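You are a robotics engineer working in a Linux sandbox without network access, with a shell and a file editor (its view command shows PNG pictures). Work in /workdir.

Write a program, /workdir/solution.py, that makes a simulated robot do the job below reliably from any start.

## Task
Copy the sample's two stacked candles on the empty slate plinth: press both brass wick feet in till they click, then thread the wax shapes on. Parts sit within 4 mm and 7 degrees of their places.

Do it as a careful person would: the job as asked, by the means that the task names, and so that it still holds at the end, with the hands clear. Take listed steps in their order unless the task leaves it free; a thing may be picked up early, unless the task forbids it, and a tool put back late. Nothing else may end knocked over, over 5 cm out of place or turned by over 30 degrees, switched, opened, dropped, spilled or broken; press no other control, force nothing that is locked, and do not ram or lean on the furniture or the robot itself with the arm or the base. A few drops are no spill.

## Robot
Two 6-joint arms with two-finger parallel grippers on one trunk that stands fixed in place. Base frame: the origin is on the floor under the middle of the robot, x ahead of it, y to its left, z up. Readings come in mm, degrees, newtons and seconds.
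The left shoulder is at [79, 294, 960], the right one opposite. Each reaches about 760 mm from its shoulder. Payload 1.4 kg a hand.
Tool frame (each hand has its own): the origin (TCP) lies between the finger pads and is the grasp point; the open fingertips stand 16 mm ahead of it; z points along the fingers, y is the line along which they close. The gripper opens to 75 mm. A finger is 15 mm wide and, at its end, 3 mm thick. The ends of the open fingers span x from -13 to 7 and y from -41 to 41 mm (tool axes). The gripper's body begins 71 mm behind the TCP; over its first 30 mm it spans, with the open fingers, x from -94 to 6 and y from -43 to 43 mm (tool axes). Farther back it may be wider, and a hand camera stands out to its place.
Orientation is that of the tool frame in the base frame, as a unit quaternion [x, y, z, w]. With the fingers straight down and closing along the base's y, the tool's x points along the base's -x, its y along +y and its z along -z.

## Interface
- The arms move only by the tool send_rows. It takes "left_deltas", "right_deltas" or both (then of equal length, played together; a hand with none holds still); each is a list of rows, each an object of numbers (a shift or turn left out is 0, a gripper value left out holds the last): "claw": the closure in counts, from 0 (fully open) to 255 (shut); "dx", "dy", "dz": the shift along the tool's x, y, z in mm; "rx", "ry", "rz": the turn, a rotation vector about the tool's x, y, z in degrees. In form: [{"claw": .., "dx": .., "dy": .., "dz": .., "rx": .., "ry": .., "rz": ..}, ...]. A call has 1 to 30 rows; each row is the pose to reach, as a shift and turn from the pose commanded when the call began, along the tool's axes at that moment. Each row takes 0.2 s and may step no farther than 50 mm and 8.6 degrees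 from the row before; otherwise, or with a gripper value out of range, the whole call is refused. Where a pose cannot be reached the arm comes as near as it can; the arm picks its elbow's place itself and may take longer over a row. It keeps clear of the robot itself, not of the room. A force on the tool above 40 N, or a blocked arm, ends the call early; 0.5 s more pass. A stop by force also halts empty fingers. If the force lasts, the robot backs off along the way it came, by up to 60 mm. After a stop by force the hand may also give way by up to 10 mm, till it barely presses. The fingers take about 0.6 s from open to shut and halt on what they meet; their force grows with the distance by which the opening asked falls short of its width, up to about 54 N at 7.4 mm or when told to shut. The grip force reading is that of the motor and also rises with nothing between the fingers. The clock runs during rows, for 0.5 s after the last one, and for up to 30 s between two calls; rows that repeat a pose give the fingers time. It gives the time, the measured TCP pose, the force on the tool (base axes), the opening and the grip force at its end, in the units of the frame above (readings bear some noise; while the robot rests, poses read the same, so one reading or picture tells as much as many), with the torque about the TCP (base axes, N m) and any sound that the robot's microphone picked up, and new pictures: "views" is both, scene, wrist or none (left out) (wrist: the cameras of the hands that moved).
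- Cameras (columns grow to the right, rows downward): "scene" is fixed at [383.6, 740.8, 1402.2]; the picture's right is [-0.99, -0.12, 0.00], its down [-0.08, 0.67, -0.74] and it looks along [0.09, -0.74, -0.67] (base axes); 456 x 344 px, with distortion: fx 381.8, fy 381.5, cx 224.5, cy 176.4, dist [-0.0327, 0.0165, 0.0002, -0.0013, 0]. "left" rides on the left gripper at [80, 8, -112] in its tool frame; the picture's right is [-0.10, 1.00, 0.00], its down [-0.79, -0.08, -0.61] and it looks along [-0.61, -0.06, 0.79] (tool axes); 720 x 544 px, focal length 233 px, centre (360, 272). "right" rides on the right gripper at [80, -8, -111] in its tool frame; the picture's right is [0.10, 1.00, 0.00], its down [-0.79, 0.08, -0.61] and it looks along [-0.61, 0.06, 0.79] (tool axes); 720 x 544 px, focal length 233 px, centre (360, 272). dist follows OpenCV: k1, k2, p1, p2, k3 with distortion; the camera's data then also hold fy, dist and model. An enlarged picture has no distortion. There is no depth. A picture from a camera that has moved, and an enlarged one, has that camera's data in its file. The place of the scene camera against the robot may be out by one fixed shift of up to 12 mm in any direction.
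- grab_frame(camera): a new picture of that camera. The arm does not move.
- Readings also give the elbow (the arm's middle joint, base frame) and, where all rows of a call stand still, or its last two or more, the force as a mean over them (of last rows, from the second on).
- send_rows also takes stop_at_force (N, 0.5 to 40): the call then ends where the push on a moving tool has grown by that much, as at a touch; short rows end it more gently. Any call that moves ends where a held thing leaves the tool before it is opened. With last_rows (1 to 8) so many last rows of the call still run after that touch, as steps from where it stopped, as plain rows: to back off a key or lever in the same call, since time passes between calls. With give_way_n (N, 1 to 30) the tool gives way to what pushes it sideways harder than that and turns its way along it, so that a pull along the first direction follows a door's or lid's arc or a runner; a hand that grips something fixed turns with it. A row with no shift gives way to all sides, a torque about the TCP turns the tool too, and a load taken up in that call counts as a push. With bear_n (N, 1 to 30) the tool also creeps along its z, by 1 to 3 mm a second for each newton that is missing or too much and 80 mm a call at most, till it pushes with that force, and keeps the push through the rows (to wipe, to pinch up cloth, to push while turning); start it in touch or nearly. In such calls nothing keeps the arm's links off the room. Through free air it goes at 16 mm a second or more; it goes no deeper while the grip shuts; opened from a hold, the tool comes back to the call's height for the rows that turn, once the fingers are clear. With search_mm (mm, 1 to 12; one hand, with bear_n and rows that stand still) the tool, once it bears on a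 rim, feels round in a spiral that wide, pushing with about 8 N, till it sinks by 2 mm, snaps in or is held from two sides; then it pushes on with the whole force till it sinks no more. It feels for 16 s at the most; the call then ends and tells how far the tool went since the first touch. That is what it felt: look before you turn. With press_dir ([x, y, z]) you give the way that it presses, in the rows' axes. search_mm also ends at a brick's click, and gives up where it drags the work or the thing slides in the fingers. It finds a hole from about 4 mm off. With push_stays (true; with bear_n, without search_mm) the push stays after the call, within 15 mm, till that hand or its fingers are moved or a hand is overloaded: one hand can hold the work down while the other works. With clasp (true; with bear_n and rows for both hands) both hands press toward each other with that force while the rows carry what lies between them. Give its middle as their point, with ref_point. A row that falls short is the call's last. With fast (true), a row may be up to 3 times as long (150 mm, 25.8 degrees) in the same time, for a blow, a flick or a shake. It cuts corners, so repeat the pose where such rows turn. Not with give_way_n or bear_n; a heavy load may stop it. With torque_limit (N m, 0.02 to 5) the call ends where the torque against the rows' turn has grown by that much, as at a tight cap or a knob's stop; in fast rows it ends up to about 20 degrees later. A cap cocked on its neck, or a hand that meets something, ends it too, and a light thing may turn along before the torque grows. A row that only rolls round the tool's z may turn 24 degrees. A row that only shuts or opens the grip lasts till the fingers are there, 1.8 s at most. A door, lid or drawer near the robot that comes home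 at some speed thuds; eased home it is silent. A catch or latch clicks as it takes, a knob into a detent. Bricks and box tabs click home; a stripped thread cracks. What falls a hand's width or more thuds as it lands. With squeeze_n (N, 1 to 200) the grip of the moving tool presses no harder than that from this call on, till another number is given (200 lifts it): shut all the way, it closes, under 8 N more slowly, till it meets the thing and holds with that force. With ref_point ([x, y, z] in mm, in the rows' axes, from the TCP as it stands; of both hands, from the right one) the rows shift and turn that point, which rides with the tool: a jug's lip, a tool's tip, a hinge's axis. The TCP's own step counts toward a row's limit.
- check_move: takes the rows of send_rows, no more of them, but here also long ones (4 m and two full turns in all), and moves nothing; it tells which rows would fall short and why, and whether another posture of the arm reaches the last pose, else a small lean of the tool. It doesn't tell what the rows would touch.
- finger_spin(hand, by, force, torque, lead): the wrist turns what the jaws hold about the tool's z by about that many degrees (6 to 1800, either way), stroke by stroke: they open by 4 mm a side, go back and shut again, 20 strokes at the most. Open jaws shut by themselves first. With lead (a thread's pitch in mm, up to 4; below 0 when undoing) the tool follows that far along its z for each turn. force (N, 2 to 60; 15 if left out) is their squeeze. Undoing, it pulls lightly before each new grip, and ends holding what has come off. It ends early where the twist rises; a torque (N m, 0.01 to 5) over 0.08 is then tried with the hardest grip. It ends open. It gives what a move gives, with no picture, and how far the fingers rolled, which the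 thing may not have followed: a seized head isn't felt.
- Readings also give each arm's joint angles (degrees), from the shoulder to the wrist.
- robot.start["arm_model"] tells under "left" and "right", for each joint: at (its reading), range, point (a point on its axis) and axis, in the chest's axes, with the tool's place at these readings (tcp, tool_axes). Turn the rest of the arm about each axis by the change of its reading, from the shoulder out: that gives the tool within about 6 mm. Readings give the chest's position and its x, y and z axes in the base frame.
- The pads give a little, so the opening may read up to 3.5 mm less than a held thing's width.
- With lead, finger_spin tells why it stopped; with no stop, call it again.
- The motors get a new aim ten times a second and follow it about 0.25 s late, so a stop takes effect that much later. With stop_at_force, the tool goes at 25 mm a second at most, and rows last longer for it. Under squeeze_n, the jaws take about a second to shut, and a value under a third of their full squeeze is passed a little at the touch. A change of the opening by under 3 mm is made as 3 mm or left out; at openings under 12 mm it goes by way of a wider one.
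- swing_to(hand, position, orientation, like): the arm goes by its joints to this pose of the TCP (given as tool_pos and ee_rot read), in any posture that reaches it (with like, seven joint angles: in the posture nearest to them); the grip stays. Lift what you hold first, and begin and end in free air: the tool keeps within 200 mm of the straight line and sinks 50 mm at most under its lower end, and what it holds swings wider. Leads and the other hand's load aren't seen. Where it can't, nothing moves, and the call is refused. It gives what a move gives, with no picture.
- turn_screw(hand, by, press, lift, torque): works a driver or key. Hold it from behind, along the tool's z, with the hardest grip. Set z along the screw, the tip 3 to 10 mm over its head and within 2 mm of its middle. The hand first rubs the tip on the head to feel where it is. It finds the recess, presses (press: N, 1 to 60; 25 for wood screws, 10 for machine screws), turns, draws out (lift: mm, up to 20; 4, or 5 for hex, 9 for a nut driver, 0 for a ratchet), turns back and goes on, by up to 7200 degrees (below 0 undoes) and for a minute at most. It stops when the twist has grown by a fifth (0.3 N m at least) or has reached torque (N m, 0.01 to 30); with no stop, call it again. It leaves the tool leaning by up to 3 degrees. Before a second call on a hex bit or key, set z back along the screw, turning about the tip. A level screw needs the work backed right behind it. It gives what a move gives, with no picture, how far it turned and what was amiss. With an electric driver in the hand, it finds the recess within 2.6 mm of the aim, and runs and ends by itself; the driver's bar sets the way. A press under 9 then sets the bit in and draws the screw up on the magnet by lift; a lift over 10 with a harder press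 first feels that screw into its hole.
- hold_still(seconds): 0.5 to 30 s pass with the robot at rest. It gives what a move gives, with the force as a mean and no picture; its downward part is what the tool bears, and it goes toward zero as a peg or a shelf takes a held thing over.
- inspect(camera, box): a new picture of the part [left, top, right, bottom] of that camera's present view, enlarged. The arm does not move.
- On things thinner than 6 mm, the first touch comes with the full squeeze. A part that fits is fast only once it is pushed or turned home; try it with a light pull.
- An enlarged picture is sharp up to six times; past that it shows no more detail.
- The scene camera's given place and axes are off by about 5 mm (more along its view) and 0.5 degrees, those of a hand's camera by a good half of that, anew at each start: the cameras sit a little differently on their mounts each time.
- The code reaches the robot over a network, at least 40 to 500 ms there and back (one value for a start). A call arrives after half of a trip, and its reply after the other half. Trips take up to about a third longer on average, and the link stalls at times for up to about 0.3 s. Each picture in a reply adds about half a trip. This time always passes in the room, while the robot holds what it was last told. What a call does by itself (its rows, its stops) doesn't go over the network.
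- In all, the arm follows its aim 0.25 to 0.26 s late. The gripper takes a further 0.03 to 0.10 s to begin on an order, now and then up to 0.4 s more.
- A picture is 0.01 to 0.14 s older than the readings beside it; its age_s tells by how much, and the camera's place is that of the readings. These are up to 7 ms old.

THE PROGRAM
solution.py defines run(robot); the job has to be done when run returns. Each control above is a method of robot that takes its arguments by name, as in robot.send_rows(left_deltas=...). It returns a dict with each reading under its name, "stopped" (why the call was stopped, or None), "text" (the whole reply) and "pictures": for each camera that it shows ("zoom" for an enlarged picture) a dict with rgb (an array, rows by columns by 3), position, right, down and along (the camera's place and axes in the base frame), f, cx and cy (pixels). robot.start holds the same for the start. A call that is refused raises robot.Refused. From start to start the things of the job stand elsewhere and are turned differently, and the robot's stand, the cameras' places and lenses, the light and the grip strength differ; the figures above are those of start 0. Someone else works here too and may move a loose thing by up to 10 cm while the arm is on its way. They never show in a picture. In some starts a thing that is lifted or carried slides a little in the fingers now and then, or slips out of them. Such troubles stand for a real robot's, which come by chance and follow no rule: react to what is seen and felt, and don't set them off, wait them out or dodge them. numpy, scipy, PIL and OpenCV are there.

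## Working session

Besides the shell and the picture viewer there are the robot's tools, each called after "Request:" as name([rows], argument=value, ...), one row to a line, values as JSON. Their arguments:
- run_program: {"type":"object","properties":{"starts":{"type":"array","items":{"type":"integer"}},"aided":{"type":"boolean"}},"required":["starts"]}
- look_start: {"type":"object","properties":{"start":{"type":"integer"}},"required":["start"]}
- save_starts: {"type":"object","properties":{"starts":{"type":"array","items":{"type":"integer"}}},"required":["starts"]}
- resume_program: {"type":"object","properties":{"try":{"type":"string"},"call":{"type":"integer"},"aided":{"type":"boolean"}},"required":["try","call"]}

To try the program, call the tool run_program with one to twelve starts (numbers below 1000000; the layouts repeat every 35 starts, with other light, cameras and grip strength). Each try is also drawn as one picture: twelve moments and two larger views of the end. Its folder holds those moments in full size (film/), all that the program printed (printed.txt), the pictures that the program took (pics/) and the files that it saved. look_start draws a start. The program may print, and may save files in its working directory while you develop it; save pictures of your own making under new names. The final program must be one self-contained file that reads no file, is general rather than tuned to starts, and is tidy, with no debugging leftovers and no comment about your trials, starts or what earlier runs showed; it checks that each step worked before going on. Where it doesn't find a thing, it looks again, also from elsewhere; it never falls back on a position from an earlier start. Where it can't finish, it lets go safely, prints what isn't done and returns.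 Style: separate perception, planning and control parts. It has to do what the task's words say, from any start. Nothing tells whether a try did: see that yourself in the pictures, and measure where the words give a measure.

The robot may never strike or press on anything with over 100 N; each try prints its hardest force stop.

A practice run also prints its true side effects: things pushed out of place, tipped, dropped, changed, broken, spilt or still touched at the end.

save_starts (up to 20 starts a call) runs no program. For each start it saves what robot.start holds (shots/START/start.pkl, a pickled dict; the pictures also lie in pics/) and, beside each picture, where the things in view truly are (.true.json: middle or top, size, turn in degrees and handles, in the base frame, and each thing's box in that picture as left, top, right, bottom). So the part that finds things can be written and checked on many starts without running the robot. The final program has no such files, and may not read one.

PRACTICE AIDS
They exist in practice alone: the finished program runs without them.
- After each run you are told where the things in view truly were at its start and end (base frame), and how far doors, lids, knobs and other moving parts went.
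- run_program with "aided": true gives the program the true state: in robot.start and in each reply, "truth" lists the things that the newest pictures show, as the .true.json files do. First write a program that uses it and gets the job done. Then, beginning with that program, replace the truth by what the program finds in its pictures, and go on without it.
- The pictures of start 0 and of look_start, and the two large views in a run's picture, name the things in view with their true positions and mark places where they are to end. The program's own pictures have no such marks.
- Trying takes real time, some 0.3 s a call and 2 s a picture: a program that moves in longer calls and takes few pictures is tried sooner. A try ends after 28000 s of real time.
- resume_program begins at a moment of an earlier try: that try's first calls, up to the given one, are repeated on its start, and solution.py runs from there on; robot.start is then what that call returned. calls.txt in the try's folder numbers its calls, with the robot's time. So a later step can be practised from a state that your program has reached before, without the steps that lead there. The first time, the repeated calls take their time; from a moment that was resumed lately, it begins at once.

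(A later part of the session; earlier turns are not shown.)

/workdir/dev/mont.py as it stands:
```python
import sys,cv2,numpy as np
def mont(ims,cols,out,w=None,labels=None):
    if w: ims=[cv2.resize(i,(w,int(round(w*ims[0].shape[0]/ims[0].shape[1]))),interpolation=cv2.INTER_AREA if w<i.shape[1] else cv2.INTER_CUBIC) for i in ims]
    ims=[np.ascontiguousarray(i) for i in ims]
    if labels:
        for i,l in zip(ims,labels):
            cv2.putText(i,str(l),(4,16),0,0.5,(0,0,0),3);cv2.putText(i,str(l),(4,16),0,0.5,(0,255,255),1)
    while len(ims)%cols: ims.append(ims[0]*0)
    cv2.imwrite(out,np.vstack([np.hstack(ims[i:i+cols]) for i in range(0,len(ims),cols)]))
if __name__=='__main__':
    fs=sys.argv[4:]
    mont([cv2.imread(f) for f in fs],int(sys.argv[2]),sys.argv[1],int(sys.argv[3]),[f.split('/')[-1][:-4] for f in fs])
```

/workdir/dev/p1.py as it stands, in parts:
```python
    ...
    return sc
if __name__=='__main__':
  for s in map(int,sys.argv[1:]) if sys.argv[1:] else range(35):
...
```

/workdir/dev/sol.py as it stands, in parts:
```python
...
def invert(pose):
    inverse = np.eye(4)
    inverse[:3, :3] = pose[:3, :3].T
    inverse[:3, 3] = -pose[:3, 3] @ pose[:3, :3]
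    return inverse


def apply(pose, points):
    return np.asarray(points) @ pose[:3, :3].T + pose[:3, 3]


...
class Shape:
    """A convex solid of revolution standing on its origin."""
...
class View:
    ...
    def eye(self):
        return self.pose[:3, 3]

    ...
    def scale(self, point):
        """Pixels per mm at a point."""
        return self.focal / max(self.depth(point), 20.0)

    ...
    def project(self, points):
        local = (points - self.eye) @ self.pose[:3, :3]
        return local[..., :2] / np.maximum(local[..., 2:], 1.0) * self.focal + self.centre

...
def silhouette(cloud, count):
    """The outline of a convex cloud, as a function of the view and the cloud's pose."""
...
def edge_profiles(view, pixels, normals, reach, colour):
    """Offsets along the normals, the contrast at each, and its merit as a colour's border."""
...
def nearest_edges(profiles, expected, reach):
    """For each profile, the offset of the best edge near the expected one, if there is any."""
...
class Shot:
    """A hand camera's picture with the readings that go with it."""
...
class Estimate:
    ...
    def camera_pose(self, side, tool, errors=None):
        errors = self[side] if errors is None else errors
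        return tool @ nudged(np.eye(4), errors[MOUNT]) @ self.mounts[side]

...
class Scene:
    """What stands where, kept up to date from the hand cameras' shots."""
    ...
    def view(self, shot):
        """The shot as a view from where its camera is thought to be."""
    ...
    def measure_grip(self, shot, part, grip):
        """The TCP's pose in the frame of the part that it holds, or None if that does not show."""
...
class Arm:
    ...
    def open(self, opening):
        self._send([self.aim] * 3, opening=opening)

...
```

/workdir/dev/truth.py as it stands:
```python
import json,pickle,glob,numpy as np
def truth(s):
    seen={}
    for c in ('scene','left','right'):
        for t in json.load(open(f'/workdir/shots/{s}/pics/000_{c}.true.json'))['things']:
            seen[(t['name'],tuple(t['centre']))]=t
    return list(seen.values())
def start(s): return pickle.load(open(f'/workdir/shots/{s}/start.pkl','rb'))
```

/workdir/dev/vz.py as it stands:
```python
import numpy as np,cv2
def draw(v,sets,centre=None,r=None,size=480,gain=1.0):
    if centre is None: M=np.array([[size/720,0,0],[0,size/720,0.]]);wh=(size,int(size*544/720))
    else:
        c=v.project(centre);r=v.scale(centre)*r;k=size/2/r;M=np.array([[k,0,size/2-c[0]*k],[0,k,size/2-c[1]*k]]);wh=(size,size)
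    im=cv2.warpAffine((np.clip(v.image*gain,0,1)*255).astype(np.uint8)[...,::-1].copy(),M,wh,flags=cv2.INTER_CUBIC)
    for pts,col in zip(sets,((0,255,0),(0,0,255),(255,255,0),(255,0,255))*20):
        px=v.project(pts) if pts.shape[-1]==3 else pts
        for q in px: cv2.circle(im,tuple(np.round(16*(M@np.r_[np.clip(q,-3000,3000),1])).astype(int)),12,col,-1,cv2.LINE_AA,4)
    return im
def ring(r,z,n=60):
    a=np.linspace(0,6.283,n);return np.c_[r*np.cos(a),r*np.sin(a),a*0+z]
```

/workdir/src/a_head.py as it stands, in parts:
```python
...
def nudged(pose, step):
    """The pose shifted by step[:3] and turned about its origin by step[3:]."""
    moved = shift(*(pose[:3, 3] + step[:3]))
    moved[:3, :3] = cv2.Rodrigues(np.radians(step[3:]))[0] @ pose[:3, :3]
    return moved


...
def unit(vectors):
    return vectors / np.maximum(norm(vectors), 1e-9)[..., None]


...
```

```bash
cd /workdir; head -c 15000 runs/015_start2/log.txt | cut -c1-200
```

```text
   4   15.3   mount right True
  20   63.4   mount left True
  32   97.7   look #4 right f311 n=7 P 0.5s empty plinth:missing>standing@[481.2  14.1] red ball:missing>standing@[ 584.7 -126. ] footed wick:missing>standing@[ 248.8 -269.5]
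  32   97.7   look #6 right f311 n=13 P 0.5s red disc:missing>standing@[319.3  -9.3] yellow disc:missing>standing@[536.4 433.8] cream rosette:missing>standing@[397.3 207.6] footed wick:missing>standin
  32   97.7   look #8 right f311 n=9 P 0.5s cream saucer:missing>standing@[532.7 174.5]
  32   97.7   look #10 right f311 n=9 P 0.5s sample:missing>standing@[725.5 153.3]
  32   97.7   look #12 right f311 n=10 P 0.3s
  32   97.7   look #14 right f311 n=2 0.1s
  32   97.7   look #16 right f311 n=1 0.1s
  32   97.7   look #20 left f311 n=8 P 0.2s
  32   97.7   look #22 left f311 n=11 P 0.3s
  32   97.7   look #24 left f311 n=9 P 0.2s
  32   97.7   look #26 left f311 n=9 P 0.2s
  32   97.7   look #28 left f311 n=10 P 0.2s
  32   97.7   look #30 left f311 n=4 0.1s
  32   97.7   look #32 left f311 n=4 0.1s
  33   97.7   read #33 False 
  35  109.3   look #35 left f233 n=1 0.1s
  36  109.3   read #36 True ['red disc', 'cream rosette', 'green saucer', 'yellow disc', 'pink rosette', 'blue cone', 'teal disc', 'orange ball', 'purple rosette', 'cream saucer', 'red ball']
  36  109.3 ==  footed wick
  36  109.3   plan [ 247.4 -267.9] left h270 ease 0.96 lean 45.0 tcp [-4.2 54.1] y 0.0 roll 0.0 via None 0.2s
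  38  115.5   look #38 left f233 n=3 0.1s
  40  119.8   settle 1 [ 3.5 -0.6  3.9]
  42  121.4   look #42 left f791 n=1 0.1s
  44  123.6   settle 2 [1.2 0.8 0.4]
  46  125.8   settle 2 [1.1 0.3 0.6]
  48  127.8   close 1.8
  49  129.4   stance h320 low 0 ease 0.99
  51  135.1   look #51 left f521 n=3 P 0.1s
  54  140.6   grip #54 w 1.8 was lean 45.3 tcp [-3.9 54.2] y 0.0 roll 0.0 now lean 45.8 tcp [-2.1 52. ] y -0.1 roll 0.0
  55  140.6   look #55 left f349 n=2 P 0.1s
  62  147.6   settle 7 [ 1.3 -0.8  0.4]
  63  149.2   over [ 0.4 -0.5  5.5]
  64  153.2   over [ 0.9 -1.3  5.3]
  65  158.4   over [ 0.1 -1.8  5.4]
  67  165.8   over [ 0.5 -1.6  5.4]
  69  173.2   over [ 1.7 -3.   5.2]
  71  174.6   grip #71 w 1.8 was lean 45.8 tcp [-2.1 52. ] y 0.0 roll 0.0 now lean 45.8 tcp [-2. 52.] y -0.1 roll 0.0
  72  174.6   look #72 left f350 n=3 P 0.1s
  74  177.2   settle 2 [ 0.5 -0.2  0.3]
  75  178.8   over [0.3 0.  4.7]
  76  182.9   over [ 0.6 -0.5  4.6]
  77  188.1   over [ 1.3 -0.5  5. ]
  79  195.5   over [ 0.  -1.7  4.8]
  81  202.9   over [-3.2  0.3  1.6]
  82  206.5    HEARD snap None
  82  206.5   let go [-2.8  0.2  1.6]
  85  210.3   look #85 left f647 n=2 P 0.1s footed wick:missing>mounted@[482.4 -38.6]
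  85  210.3 ==  footed wick
  85  210.3   plan [330.1 112.1] right h60 ease 0.99 lean 30.0 tcp [-3.  72.4] y 0.0 roll 0.0 via None 0.3s
  90  233.4   look #90 right f233 n=8 P 0.2s
  92  236.8   settle 1 [ 1.5 -0.3  3.1]
  94  238.2   look #94 right f888 n=1 0.1s
  96  240.6   settle 2 [0.3 0.7 2.5]
  97  242.0   settle 1 [-0.1 -0.3  0.8]
  99  243.8   close 1.8
 100  245.4   stance h30 low 0 ease 0.98
 102  248.4   look #102 right f568 n=4 P 0.2s
 105  253.6   grip #105 w 1.8 was lean 30.2 tcp [-2.6 73.1] y 0.0 roll 0.0 now lean 30.5 tcp [-1.5 71. ] y 0.1 roll 0.2
 106  253.6   look #106 right f358 n=5 P 0.2s
 113  260.6   settle 7 [-0.  -0.6 -0.4]
 114  262.2   over [-1.3 -0.5  1.7]
 115  265.8    HEARD snap None
 115  265.8   let go [-0.7 -0.1  1.1]
 118  269.4   look #118 right f682 n=2 P 0.1s footed wick:missing>mounted@[473.   64.9]
 118  269.4 ==  red disc
 118  269.4   plan [317.3  -9.5] left h310 ease 0.99 lean -12.0 tcp [ 1.2 17.9] y 0.0 roll 0.0 via None 0.6s
 123  292.9   look #123 left f233 n=7 P 0.3s
 125  296.9   settle 1 [1.1 0.7 1.8]
 127  297.9   look #127 left f845 n=1 0.1s
 129  300.1   settle 2 [ 0.6  0.4 -0.2]
 130  301.5   settle 1 [0.4 0.4 0.5]
 132  304.3   close 53.1
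 133  305.9   stance h80 low 0 ease 0.90
 136  314.1   look #136 left f475 n=3 P 0.2s
 139  316.9   grip #139 w 53.1 was lean -11.9 tcp [ 1.3 17.3] y 0.0 roll 0.0 now lean -12.7 tcp [ 0.8 16.9] y -0.4 roll 1.6
 140  316.9   look #140 left f539 n=2 P 0.1s
 146  322.9   settle 6 [ 0.1 -0.1 -0. ]
 147  324.9   over [ -0.3  -0.2 115.4]
 148  329.5   let go [0.2 0.6 4.5]
 151  333.3   look #151 left f814 n=1 P 0.1s red disc:missing>mounted@[472.7  65.6]
 151  333.3 ==  teal disc
 151  333.3   plan [360.7 337. ] left h70 ease 0.88 lean 50.0 tcp [-4.6 16.6] y 0.0 roll 0.0 via None 0.3s
 153  338.7   look #153 left f233 n=4 0.2s
 155  343.9   settle 1 [ 0.8 -1.1  0.5]
 157  344.9   look #157 left f807 n=1 0.1s sample:standing>standing@[721.  158.3] yellow disc:standing>standing@[528.9 434.4]
 158  346.3   settle 1 [-0.4 -0.   0.5]
 159  347.7   settle 1 [ 0.8 -0.   1. ]
 161  351.2   close 52.2
 162  352.8   stance h10 low 13 ease 0.92
 164  358.3   look #164 left f534 n=5 P 0.2s
 167  361.6   grip #167 w 52.2 was lean 49.9 tcp [-4.6 16.4] y 0.0 roll 0.0 now lean 49.7 tcp [-3.3 16.7] y 0.0 roll -0.0
 168  361.6   look #168 left f337 n=5 P 0.2s
 175  368.4   settle 7 [-0.  -0.6 -2.2]
 176  370.4   over [ -0.5   0.2 116.6]
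 177  374.6   let go [ 0.1  0.9 16.9]
 180  378.2   look #180 left f574 n=2 0.2s teal disc:missing>mounted@[482.2 -35.3]
 180  378.2 ==  cream rosette
 180  378.2   plan [392.7 208.2] left h350 ease 1.00 lean -12.0 tcp [ 1.2 17.9] y 0.0 roll 0.0 via None 0.5s
 182  383.1   look #182 left f233 n=8 P 0.2s
 184  386.9   settle 1 [ 0.4 -0.4  1.9]
 186  387.9   look #186 left f880 n=1 0.1s
 188  390.1   settle 2 [ 0.4 -0.2  0. ]
 189  391.3   settle 1 [ 1.  -0.3  1.1]
 191  395.1   close 45.3
 192  396.7   stance h80 low 0 ease 0.90
 193  400.0    HEARD thud stopped in row 8 (left hand): the held thing left the tool; the commanded pose is now the measured one
 193  400.0 SETBACK stopped in row 8 (left hand): the held thing left the tool; the commanded pose is now the measured one
 196  404.2   look #196 left f233 n=10 P 0.3s cream rosette:missing>standing@[393.1 223.1]
 196  404.2   plan [393.1 223.1] left h0 ease 1.00 lean -12.0 tcp [ 1.2 17.9] y 0.0 roll 0.0 via None 0.4s
 198  407.4   look #198 left f233 n=9 P 0.2s
 200  411.2   settle 1 [ 2.3 -1.4  2.9]
 202  412.2   look #202 left f886 n=1 0.1s
 203  413.6   settle 1 [ 1.1 -0.7  2.2]
 205  415.7   settle 2 [ 0.3 -0.7  0.8]
 207  418.5   close 46.2
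 208  420.1   stance h80 low 0 ease 0.90
 210  425.9   look #210 left f484 n=3 P 0.2s
 213  428.7   grip #213 w 46.2 was lean -12.1 tcp [ 1.  17.2] y 0.0 roll 0.0 now lean -19.3 tcp [ 1.8 17.5] y -0.1 roll 2.2
 214  428.7   look #214 left f546 n=2 P 0.1s
 220  434.6   settle 6 [ 0.4 -0.1  0.3]
 221  436.6   over [ -0.4   0.6 103. ]
 222  440.8   let go [0.1 1.  7.1]
 225  444.4   look #225 left f823 n=1 P 0.1s cream rosette:missing>mounted@[472.4  65.1]
 225  444.4 ==  orange ball
 225  444.4   plan [ 439.4 -407.6] right h340 ease 0.99 lean 45.0 tcp [-4.2 17.1] y 0.0 roll 0.0 via None 0.4s
 229  460.0   look #229 right f233 n=3 0.1s
 231  464.8   settle 1 [ 3.2 -0.6  2.6]
 233  465.8   look #233 right f799 n=1 0.1s
 235  468.0   settle 2 [ 1.6 -0.9  1. ]
 236  469.2   settle 1 [ 0.5 -0.7  0.6]
 238  472.2   close 36.9
 239  473.8   stance h30 low 7 ease 1.00
 241  479.5   look #241 right f653 n=1 P 0.1s
 244  483.4   grip #244 w 36.9 was lean 45.3 tcp [-3.5 16.9] y 0.0 roll 0.0 now lean 45.0 tcp [-2.1 15.8] y -0.0 roll 0.1
 245  483.4   look #245 right f566 n=5 P 0.2s
 251  489.3   settle 6 [-0.5  0.4 -0. ]
 252  491.3   over [  1.3   1.7 106.9]
 253  495.1   let go [-0.8  0.2 12.5]
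 256  498.7   look #256 right f592 n=4 P 0.2s orange ball:missing>mounted@[482.2 -38.7]
 256  498.7 ==  green saucer
 256  498.7   plan [ 407.2 -259.5] right h40 ease 0.94 lean 45.0 tcp [-4.2 17.1] y 0.0 roll 0.0 via None 0.3s
 258  504.5   look #258 right f233 n=6 P 0.2s
 260  509.2   settle 1 [ 0.9 -2.   1.4]
 262  510.2   look #262 right f843 n=1 0.1s
 265  513.3   settle 3 [-0.1 -1.2 -1.1]
 266  514.5   settle 1 [ 0.1 -0.8  1.1]
 268  517.3   close 49.2
 269  518.9   stance h10 low 0 ease 0.95
 271  525.4   look #271 right f510 n=4 P 0.2s
 274  529.3   grip #274 w 49.2 was lean 44.8 tcp [-5.5 16.8] y 0.0 roll 0.0 now lean 47.5 tcp [ 5.8 14.5] y -0.4 roll 0.3
 275  529.3   look #275 right f350 n=4 0.2s
 282  536.0   settle 7 [-0.1 -2.4 -1.5]
 283  538.0   over [ 5.3  2.2 93.7]
 285  539.4   grip #285 w 49.2 was lean 47.5 tcp [ 5.8 14.5] y 0.0 roll 0.0 now lean 48.4 tcp [ 6.2 14.5] y -0.5 roll 0.1
 286  539.4   look #286 right f311 n=4 0.2s
 290  543.8   settle 4 [-0.1  0.2 -0.9]
 291  545.8   over [ 4.8  4.3 93.4]
 293  547.2   grip #293 w 49.2 was lean 48.4 tcp [ 6.2 14.5] y 0.0 roll 0.0 now lean 48.5 tcp [ 6.3 14.5] y -0.5 roll 0.1
 294  547.2   look #294 right f313 n=4 0.2s
 301  554.0   settle 7 [0.3 0.5 0.3]
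 302  556.1   over [ 4.7  4.9 91.8]
 304  557.5   grip #304 w 48.9 was lean 48.5 tcp [ 6.3 14.5] y 0.0 roll 0.0 now lean 47.3 tcp [ 8.6 14.5] y -0.6 roll 0.1
 305  557.5   look #305 right f310 n=4 0.2s
 312  564.2   settle 7 [ 0.4 -0.5 -0.8]
 313  566.2   over [ 4.2  1.6 94.5]
 315  567.6   grip #315 w 48.9 was lean 47.3 tcp [ 8.6 14.5] y 0.0 roll 0.0 now lean 51.7 tcp [ 3.8 15.2] y -0.4 roll 1.3
 316  567.6   look #316 right f318 n=4 0.2s
 323  574.5   settle 7 [-0.3  0.1  0.9]
 324  576.5   over [ 2.9  2.9 94.7]
 326  577.9   grip #326 w 48.9 was lean 51.7 tcp [ 3.8 15.2] y 0.0 roll 0.0 now lean 49.7 tcp [ 2.8 15. ] y -0.4 roll 1.1
 327  577.9   look #327 right f307 n=4 0.2s
 332  583.0   settle 5 [ 0.1 -0.2  0.2]
 333  585.0   over [ 5.5  4.6 94.2]
 333  585.0 SETBACK the green saucer did not go onto its wick
 333  585.0   stance h30 low 0 ease 0.96
 337  592.4   settle 3 [ 1.2 -1.5  0.7]
 338  594.0   let go [2.  1.1 1.4]
 341  596.8   look #341 right f456 n=0 0.1s
 346  620.6   look #346 left f233 n=9 P 0.3s green saucer:missing>standing@[377.1  53.9] cream saucer:standing>standing@[536.5 177.7]
 346  620.6   plan [377.1  53.9] left h350 ease 0.95 lean 45.0 tcp [-4.2 17.1] y 0.0 roll 0.0 via None 0.6s
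 348  625.0   look #348 left f233 n=9 P 0.3s cream saucer:standing>standing@[528.7 174.6]
 350  629.7   settle 1 [-0.6 -1.   1.8]
 352  630.7   look #352 left f839 n=2 P 0.1s
 354  633.0   settle 2 [-0.9 -0.8 -0.3]
 357  636.0   settle 3 [-0.6 -0.6  0.5]
 359  638.8   close 48.9
 360  640.4   stance h330 low 0 ease 0.99
 362  643.6   look #362 left f634 n=2 P 0.1s
 365  647.5   grip #365 w 48.9 was lean 45.0 tcp [-5.1 17.3] y 0.0 roll 0.0 now lean 47.9 tcp [ 6.6 15.5] y 0.3 roll 0.1
 366  647.5   look #366 left f628 n=2 P 0.1s
 373  654.1   settle 7 [-0.5 -0.6 -0.5]
 374  656.2   over [ 7.1 -4.1 91.9]
 376  657.6   grip #376 w 48.9 was lean 47.9 tcp [ 6.6 15.5] y 0.0 roll 0.0 now lean 48.5 tcp [ 6.9 15.5] y 0.3 roll 0.1
 377  657.6   look #377 left f559 n=2 P 0.1s
 383  663.4   settle 6 [ 0.4  0.3 -0.9]
 384  665.5   over [ 5.3 -3.  92.9]
 386  666.9   grip #386 w 48.9 was lean 48.5 tcp [ 6.9 15.5] y 0.0 roll 0.0 now lean 48.6 tcp [ 6.9 15.5] y 0.3 roll 0.1
 387  666.9   look #387 left f561 n=2 P 0.1s
 394  673.6   settle 7 [-0.5 -0.4 -1.1]
 395  675.6   over [ 6.8 -3.2 90.8]
 397  677.0   grip #397 w 48.9 was lean 48.6 tcp [ 6.9 15.5] y 0.0 roll 0.0 now lean 48.6 tcp [ 6.8 15.5] y 0.3 roll 0.1
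 398  677.0   look #398 left f551 n=2 P 0.1s
 402  681.2   settle 4 [ 0.2 -0.2 -0.4]
 403  683.2   over [ 7.1 -4.6 92.9]
 405  684.6   grip #405 w 48.9 was lean 48.6 tcp [ 6.8 15.5] y 0.0 roll 0.0 now lean 48.8 tcp [ 6.7 15.5] y 0.3 roll -0.0
 406  684.6   look #406 left f557 n=2 P 0.1s
 412  690.5   settle 6 [-0.3 -0.3 -1.1]
 413  692.5   over [ 6.2 -3.7 92.7]
 415  693.9   grip #415 w 48.9 was lean 48.8 tcp [ 6.7 15.5] y 0.0 roll 0.0 now lean 49.1 tcp [ 6.7 15.6] y 0.3 roll -0.1
 416  693.9   look #416 left f561 n=2 P 0.2s
 422  700.0   settle 6 [ 0.6  0.4 -0.4]
 423  702.0   over [ 6.  -3.2 92.1]
 423  702.0 SETBACK the green saucer did not go onto its wick
 423  702.0   stance h350 low 0 ease 0.95
 425  707.3   settle 1 [-0.5  0.  -0.9]
 426  708.9   let go [ 1.1 -2.9  1.3]
 429  711.7   look #429 left f454 n=0 0.1s
 431  715.9   look #431 left f233 n=9 P 0.3s green saucer:missing>standing@[382.1  44.1]
 431  715.9   plan [382.1  44.1] left h350 ease 0.95 lean 45.0 tcp [-4.2 17.1] y 0.0 roll 0.0 via None 0.6s
 433  720.2   look #433 left f233 n=9 P 0.3s
 435  724.8   settle 1 [ 0.2 -1.8  2.7]
 437  725.9   look #437 left f828 n=2 P 0.1s
 439  728.1   settle 2 [-0.8 -1.3  1.6]
 440  729.3   settle 1 [-0.7 -0.6 -0.1]
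 442  732.3   close 48.6
 443  733.9   stance h330 low 0 ease 0.99
 445  737.1   look #445 left f638 n=2 P 0.2s
 448  741.1   grip #448 w 48.3 was lean 45.1 tcp [-4.  17.3] y 0.0 roll 0.0 now lean 48.2 tcp [ 6.5 15.9] y 0.4 roll -0.4
 449  741.1   look #449 left f624 n=2 P 0.2s
 456  747.9   settle 7 [-0.7 -0.7 -0.8]
 457  749.9   over [ 4.9 -3.6 93.1]
 459  751.3   grip #459 w 48.3 was lean 48.2 tcp [ 6.5 15.9] y 0.0 roll 0.0 now lean 49.0 tcp [ 6.8 16. ] y 0.4 roll -0.6
 460  751.3   look #460 left f557 n=2 P 0.2s
 462  754.1   settle 2 [ 0.4 -0.3  0.5]
 463  756.1   over [ 6.5 -3.7 91.8]
 465  757.5   grip #465 w 48.0 was lean 49.0 tcp [ 6.8 16. ] y 0.0 roll 0.0 now lean 52.9 tcp [ 7.2 16.5] y 0.5 roll -0.9
 466  757.5   look #466 left f554 n=2 P 0.1s
 467  759.1   settle 1 [-0.2  0.3 -0.8]
 468  761.1   over [ 5.5 -2.2 90.7]
 470  762.5   grip #470 w 48.0 was lean 52.9 tcp [ 7.2 16.5] y 0.0 roll 0.0 now lean 52.6 tcp [ 6.2 16.5] y 0.5 roll -1.0
 471  762.5   look #471 left f517 n=2 P 0.1s
 476  767.7   settle 5 [ 0.2  0.1 -0.8]
 477  769.8   over [ 6.7 -4.1 92.9]
 479  771.1   grip #479 w 48.0 was lean 52.6 tcp [ 6.2 16.5] y 0.0 roll 0.0 now lean 52.4 tcp [ 6.  16.5] y 0.5 roll -1.0
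 480  771.1   look #480 left f517 n=2 P 0.2s
 485  776.2   settle 5 [-0.4  0.  -0.9]
 486  778.2   over [ 6.6 -4.4 92.2]
 488  779.6   grip #488 w 48.0 was lean 52.4 tcp [ 6.  16.5] y 0.0 roll 0.0 now lean 52.5 tcp [ 5.9 16.5] y 0.5 roll -1.0
 489  779.6   look #489 left f524 n=2 P 0.1s
 492  783.1   settle 3 [-0.2  0.5 -0.7]
 493  785.1   over [ 5.7 -3.  91.5]
 493  785.1 SETBACK the green saucer did not go onto its wick
 493  785.1   stance h350 low 0 ease 0.95
 495  790.6   settle 1 [-0.4 -0.   0.8]
 496  792.2   let go [ 0.7 -1.8  1.3]
 499  795.0   look #499 left f440 n=0 0.1s
 501  799.2   look #501 left f233 n=9 P 0.3s green saucer:missing>standing@[381.2  45.5]
 501  799.2   plan [381.2  45.5] left h350 ease 0.95 lean 45.0 tcp [-4.2 17.1] y 0.0 roll 0.0 via None 0.6s
 503  803.4   look #503 left f233 n=9 P 0.3s
 505  808.1   settle 1 [-1.5 -1.3  2.3]
 507  809.1   look #507 left f843 n=2 P 0.1s
 511  813.0   settle 4 [-0.1 -0.7 -0.4]
 512  814.4   settle 1 [ 0.2 -0.6  0.7]
 514  817.9   close 48.0
 515  819.5   stance h330 low 0 ease 0.99
 517  822.7   look #517 left f640 n=2 P 0.2s
 520  826.7   grip #520 w 48.0 was lean 44.9 tcp [-3.8 17.8] y 0.0 roll 0.0 now lean 48.1 tcp [ 6.5 16.2] y 0.3 roll 0.2
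 521  826.7   look #521 left f624 n=2 P 0.1s
 527  832.5   settle 6 [ 0.1 -0.2  0.1]
 528  834.6 
```

View /workdir/runs/015_start2/film.png

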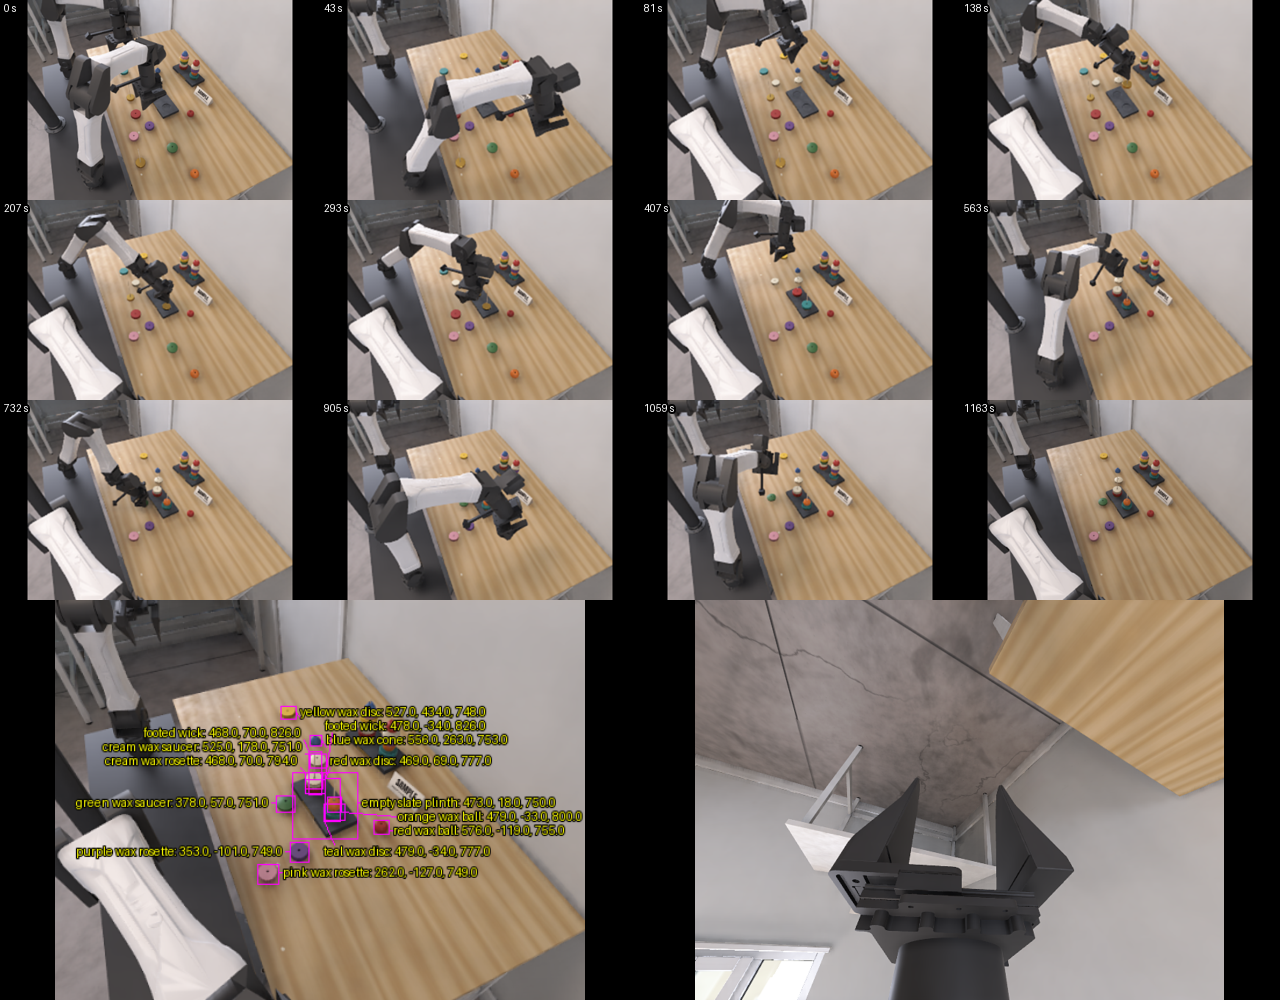

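```bash
cd /workdir/dev; cat > rp.py <<'E'
from sol import *
import pickle,glob,os,sys
from vz import *
from mont import mont
from functools import lru_cache
def rdir(r): return glob.glob(f'/workdir/runs/{int(r):03d}_*')[0]
@lru_cache(2)
def snaps(r): return pickle.load(open(rdir(r)+'/snaps.pkl','rb'))
def load(r,n,kind=None):
    S=snaps(r);d=next(v for k,v in S.items() if k[0]==n and kind in (None,k[1]));s=pickle.loads(d['state'])
    sc=Scene(s['mounts']);e=sc.estimate;key=lambda k:k if isinstance(k,str) else sc.things[k]
    e.slots={key(k):v for k,v in s['slots'].items()};e.mean,e.covariance,e.last_eye=s['mean'],s['cov'],s['eye'];sc.wood=s['wood']
    sc.plate_votes={key(k):v for k,v in s['votes'].items()}
    sc.seen,sc.explained=(np.unpackbits(s[k])[:sc.seen.size].reshape(sc.seen.shape).astype(bool) for k in ('seen','expl'))
    for t,v in zip(sc.things,s['things']): t.pose,t.state,t.seat=v[:3]
    rgb=cv2.imread(f'{rdir(r)}/pics/{n:03d}_zoom.png')[...,::-1].copy()
    sh=Shot(d['side'],d['joints'],d['opening'],dict(d['pic'],rgb=rgb));sh.truth=d['truth'];sh.n=n
    return sc,sh,[sc.things[a] if isinstance(a,int) else a for a in d['args']]
def outl(v,cloud,pose,n=90): return apply(pose,silhouette(cloud,n)(v,pose)[0])
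E
cat > build.sh <<'E'
#!/bin/bash
# usage: build.sh extra files appended
cd /workdir; cat src/[a-z]_*.py > solution.py; cp solution.py dev/sol.py; for f in "$@"; do cat dev/$f >> solution.py; done; python3 -m py_compile solution.py
E
./build.sh w.py; cat > g1.py <<'E'
from rp import *
ims=[];L=[]
for a in sys.argv[1:]:
    r,n=map(int,a.split(':'));sc,sh,(p,g)=load(r,n,'grip');m=sc.measure_grip(sh,p,g);v=sc.view(sh);v.pose=sc.estimate.camera_pose(sh.side,np.eye(4))
    ims.append(draw(v,[outl(v,p.cloud,invert(x)) for x in (g,m) if x is not None],size=520));L.append(a)
mont(ims,3,'a.png',labels=L)
E
python3 g1.py 15:274 15:365 15:213 15:54 15:167 15:244
```

```text
[ WARN:0@0.421] global loadsave.cpp:275 findDecoder imread_('/workdir/runs/015_start2/pics/274_zoom.png'): can't open/read file: check file path/integrity
Traceback (most recent call last):
  File "/workdir/dev/g1.py", line 4, in <module>
    r,n=map(int,a.split(':'));sc,sh,(p,g)=load(r,n,'grip');m=sc.measure_grip(sh,p,g);v=sc.view(sh);v.pose=sc.estimate.camera_pose(sh.side,np.eye(4))
                                          ~~~~^^^^^^^^^^^^
  File "/workdir/dev/rp.py", line 16, in load
    rgb=cv2.imread(f'{rdir(r)}/pics/{n:03d}_zoom.png')[...,::-1].copy()
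        ~~~~~~~~~~~~~~~~~~~~~~~~~~~~~~~~~~~~~~~~~~~~~~^^^^^^^^^^
TypeError: 'NoneType' object is not subscriptable
```

View /workdir/dev/a.png

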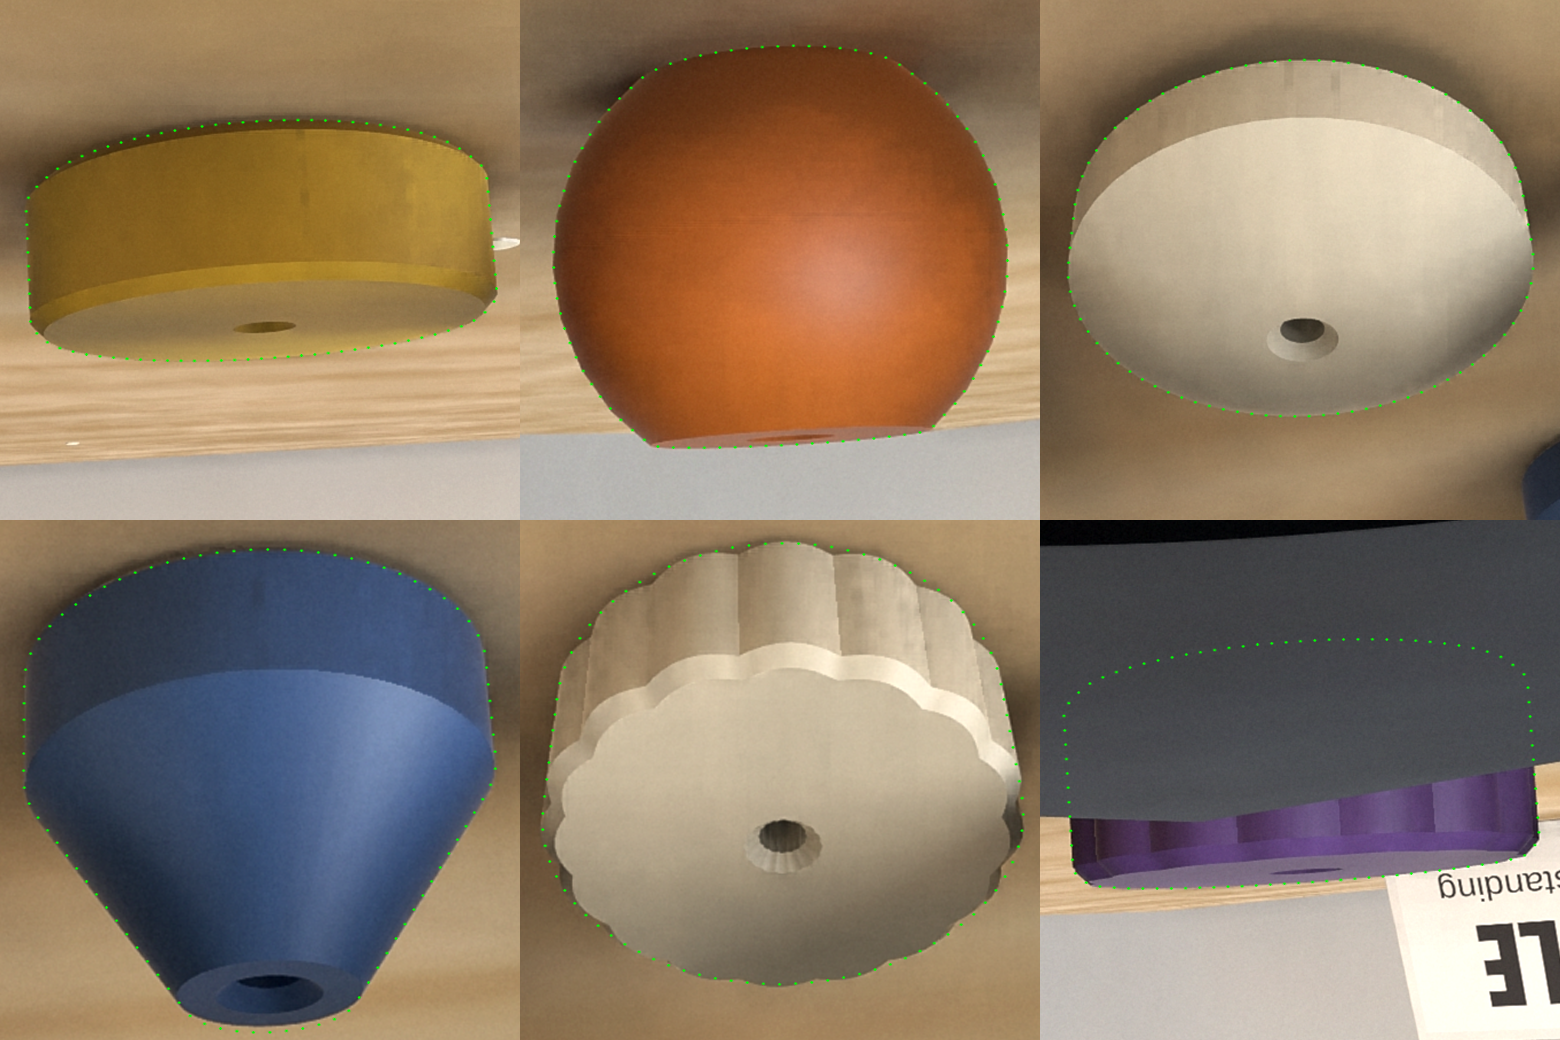

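```bash
cd /workdir; ls runs/015_start2/pics | grep png | tr '\n' ' ' | sed 's/_zoom.png//g'; echo; grep inspect runs/015_start2/calls.txt | cut -d' ' -f1 | tr '\n' ' '; du -sh runs/015_start2; ls -la runs/015_start2
```

```text
000_left.png 000_right.png 000_scene.png 006 009 012 015 017 020 023 029 032 035 038 040 043 046 047 051 052 055 059 070 074 075 094 095 111 118 122 131 134 135 148 155 159 169 172 173 185 187 191 199 202 203 216 218 223 233 236 240 248 251 252 264 269 273 282 285 286 297 299 304 313 316 317 328 329 336 337 347 348 359 360 370 371 386 391 394 398 408 411 412 422 423 433 434 444 445 452 453 462 463 477 479 481 485 494 497 498 508 509 514 515 519 520 529 530 538 539 549 551 553 557 568 571 572 581 582 587 588 594 595 603 604 610 611 625 627 633 637 646 649 650 660 661 672 673 681 682 690 691 698 699 714 720 722 726 727 732 737 749 752 753 763 764 773 774 783 784 795 796 806 807 823 826_scene.png 
4 6 8 10 12 14 16 20 22 24 26 28 30 32 33 35 36 38 42 51 54 55 71 72 85 90 94 102 105 106 118 123 127 136 139 140 151 153 157 164 167 168 180 182 186 196 198 202 210 213 214 225 229 233 241 244 245 256 258 262 271 274 275 285 286 293 294 304 305 315 316 326 327 341 346 348 352 362 365 366 376 377 386 387 397 398 405 406 415 416 429 431 433 437 445 448 449 459 460 465 466 470 471 479 480 488 489 499 501 503 507 517 520 521 530 531 536 537 543 544 551 552 558 559 573 575 580 584 593 596 597 607 608 618 619 627 628 636 637 644 645 660 665 667 671 672 677 681 693 696 697 707 708 717 718 727 728 738 739 749 750 766 106M	runs/015_start2
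total 18792
drwxr-xr-x  4 agent agent     4096 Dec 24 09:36 .
drwxr-xr-x 17 agent agent     4096 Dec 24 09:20 ..
-rw-r--r--  1 agent agent    16562 Jan  1  1970 calls.txt
drwxr-xr-x  2 agent agent     4096 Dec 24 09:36 film
-rw-r--r--  1 agent agent  1368245 Jan  1  1970 film.png
-rw-r--r--  1 agent agent    21710 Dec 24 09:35 log.txt
drwxr-xr-x  2 agent agent    12288 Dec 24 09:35 pics
-rw-r--r--  1 agent agent     1012 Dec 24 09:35 printed.txt
-rw-r--r--  1 agent agent 17710687 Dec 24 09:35 snaps.pkl
-rw-r--r--  1 agent agent    85344 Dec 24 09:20 solution.py
```

```bash
cd /workdir/dev; python3 - <<'E'
s=open('rp.py').read()
s=s.replace("def load(","""@lru_cache(9)
def pics(r):
    ns=[int(l.split()[0]) for l in open(rdir(r)+'/calls.txt') if 'inspect' in l];fs=sorted(glob.glob(rdir(r)+'/pics/*_zoom.png'),key=lambda f:int(os.path.basename(f).split('_')[0]))
    return dict(zip(ns,fs))
def load(""").replace("f'{rdir(r)}/pics/{n:03d}_zoom.png'","pics(r)[n]")
open('rp.py','w').write(s)
E
python3 g1.py 15:274 15:365 15:213 15:54 15:167 15:244
```

```text
(no output)
```

View /workdir/dev/a.png

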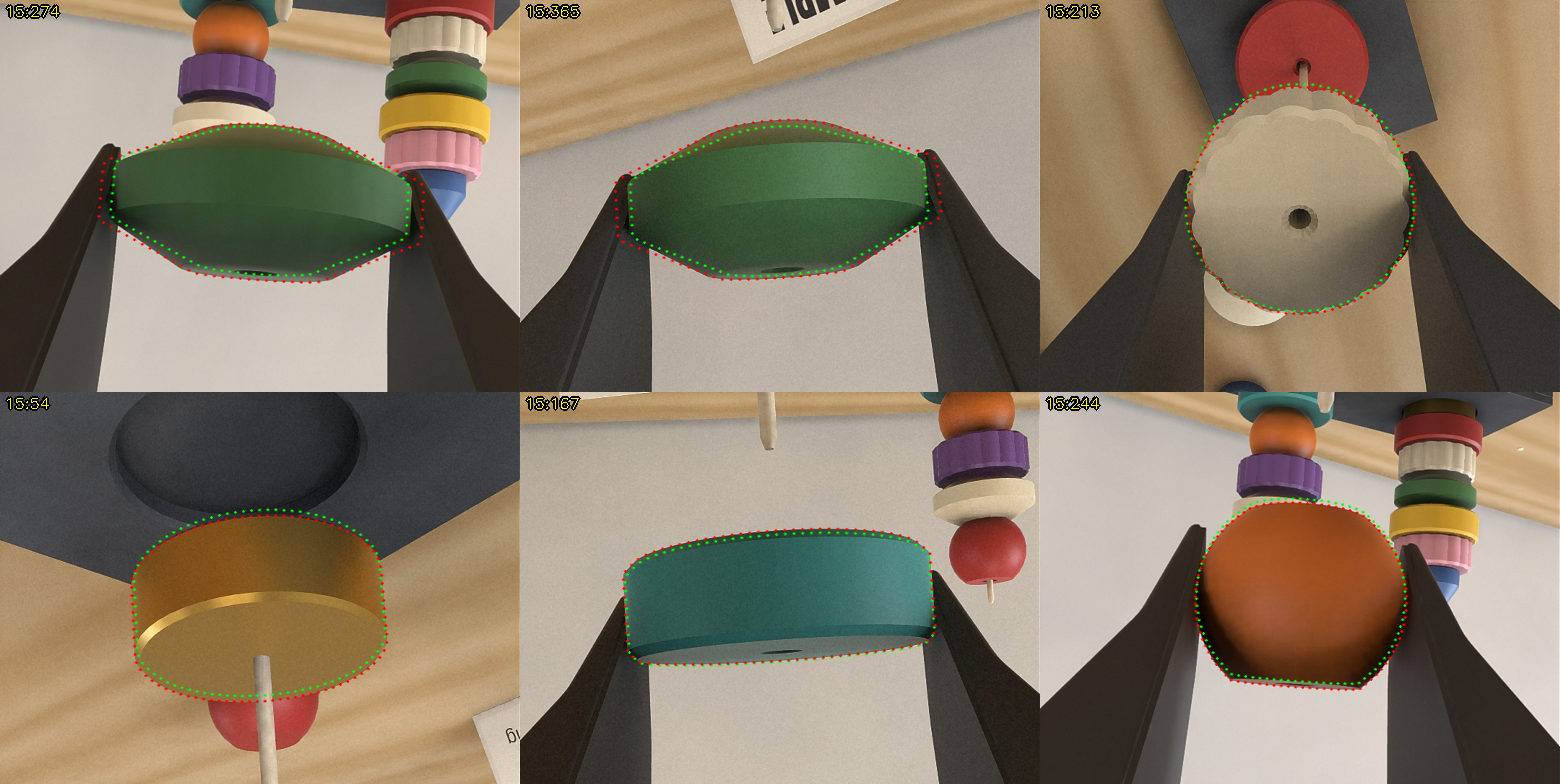

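```bash
cd /workdir/dev; python3 -c "
from truth import *
for t in truth(2): print(t['name'],t['size'],end='; ')"; cat > s1.py <<'E'
from rp import *
from scipy.optimize import least_squares
np.set_printoptions(precision=2,suppress=True,linewidth=200)
def sdist(v,cloud,pose,px):
    h=cv2.convexHull(v.project(apply(pose,cloud)).astype(np.float32),returnPoints=False)[:,0];P=v.project(apply(pose,cloud))[h];n=unit(np.roll(P,-1,0)-P)[:,::-1]*(1,-1)
    return ((px[:,None]-P)*n).sum(2).max(1)
def refine(items,mk,x0,colour=None):
    x0=np.array(x0,float);poses=[p for v,p in items];k=len(x0)
    for it in range(3):
        cloud=mk(x0);E=[]
        for (v,_),p in zip(items,poses):
            pts,nr=silhouette(cloud,200)(v,p);px=v.project(apply(p,pts));s=v.scale(p[:3,3]);w=(1.5,0.8,0.4)[it]*s
            o,f=nearest_edges(edge_profiles(v,px,nr,1.3*w,colour),0.0,w);E.append((px+nr*o[:,None])[f])
        def res(x): 
            c=mk(x[:k]);return np.concatenate([sdist(v,c,nudged(p,x[k+6*i:k+6*i+6]),e)/v.scale(p[:3,3]) for i,((v,_),p,e) in enumerate(zip(items,poses,E))]+[x[k:]*0.01])
        r=least_squares(res,np.r_[x0,np.zeros(6*len(items))],loss='cauchy',f_scale=0.06,diff_step=None,x_scale=1.0,max_nfev=40);x0=r.x[:k];poses=[nudged(p,r.x[k+6*i:k+6*i+6]) for i,p in enumerate(poses)]
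    print(x0,'med',np.median(abs(r.fun)).round(3),[(invert(p0)@p)[:3,3] for (v,p0),p in zip(items,poses)])
    return [draw(v,[outl(v,mk(x0),p,120)],apply(p,cloud.mean(0)),cloud[:,0].max()*1.15,size=520,gain=1.4) for (v,_),p in zip(items,poses)]
def item(r,n):
    sc,sh,(p,g)=load(r,n,'grip');v=sc.view(sh);v.pose=sc.estimate.camera_pose(sh.side,np.eye(4));return v,invert(g)
if __name__=='__main__':
    ims=[]
    ims+=refine([item(15,n) for n in (274,365,448,520)],lambda x:Shape('',((x[0],0),(25,x[1]),(25,x[2]),(x[3],x[4]))).cloud,(12,7,15,12,22))[:2]
    ims+=refine([item(15,n) for n in (139,167)],lambda x:Shape('',((27-x[0],0),(27,x[1]),(27,x[2]-x[1]),(27-x[0],x[2]))).cloud,(1.5,1.5,16))
    ims+=refine([item(15,n) for n in (244,)],lambda x:Shape('',tuple((np.sqrt(max(19**2-(19**2-x[0]**2)*(z/15)**2,0)),15+z*x[1]/30) for z in np.linspace(-15,15,21))).cloud,(11.6,30))
    ims+=refine([item(15,n) for n in (54,105)],lambda x:Shape('',((22-x[0],0),(22,x[0]),(22,x[2]-x[1]),(22-x[1],x[2]))).cloud,(1,1,14))[:1]
    mont(ims,3,'a.png')
E
python3 s1.py
```

```text
empty slate plinth [200.0, 96.0, 20.0]; red wax disc [54.0, 54.0, 16.0]; cream wax rosette [47.0, 47.0, 18.0]; green wax saucer [50.0, 50.0, 22.0]; yellow wax disc [54.0, 54.0, 16.0]; pink wax rosette [47.0, 47.0, 18.0]; blue wax cone [34.0, 34.0, 26.0]; teal wax disc [54.0, 54.0, 16.0]; orange wax ball [38.0, 38.0, 30.0]; purple wax rosette [47.0, 47.0, 18.0]; cream wax saucer [50.0, 50.0, 22.0]; red wax ball [38.0, 38.0, 30.0]; footed wick [44.0, 44.0, 142.0]; footed wick [44.0, 44.0, 142.0]; sample sign [116.0, 44.0, 52.0]; [12.95  7.02 14.98 12.92 22.05] med 0.008 [array([-2.03,  0.08,  0.98]), array([-2. , -0.1,  0.4]), array([-0.95,  0.07, -0.01]), array([-0.6 , -0.06,  0.12])]
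[ 1.51  1.55 15.99] med 0.019 [array([0.21, 0.12, 1.47]), array([-1.44,  0.01, -0.2 ])]
[12.13 29.68] med 0.078 [array([-1.1 ,  0.  ,  0.81])]
[ 0.    1.06 13.08] med 0.013 [array([-1.82, -0.09,  2.86]), array([-1.13,  0.1 ,  2.84])]
```

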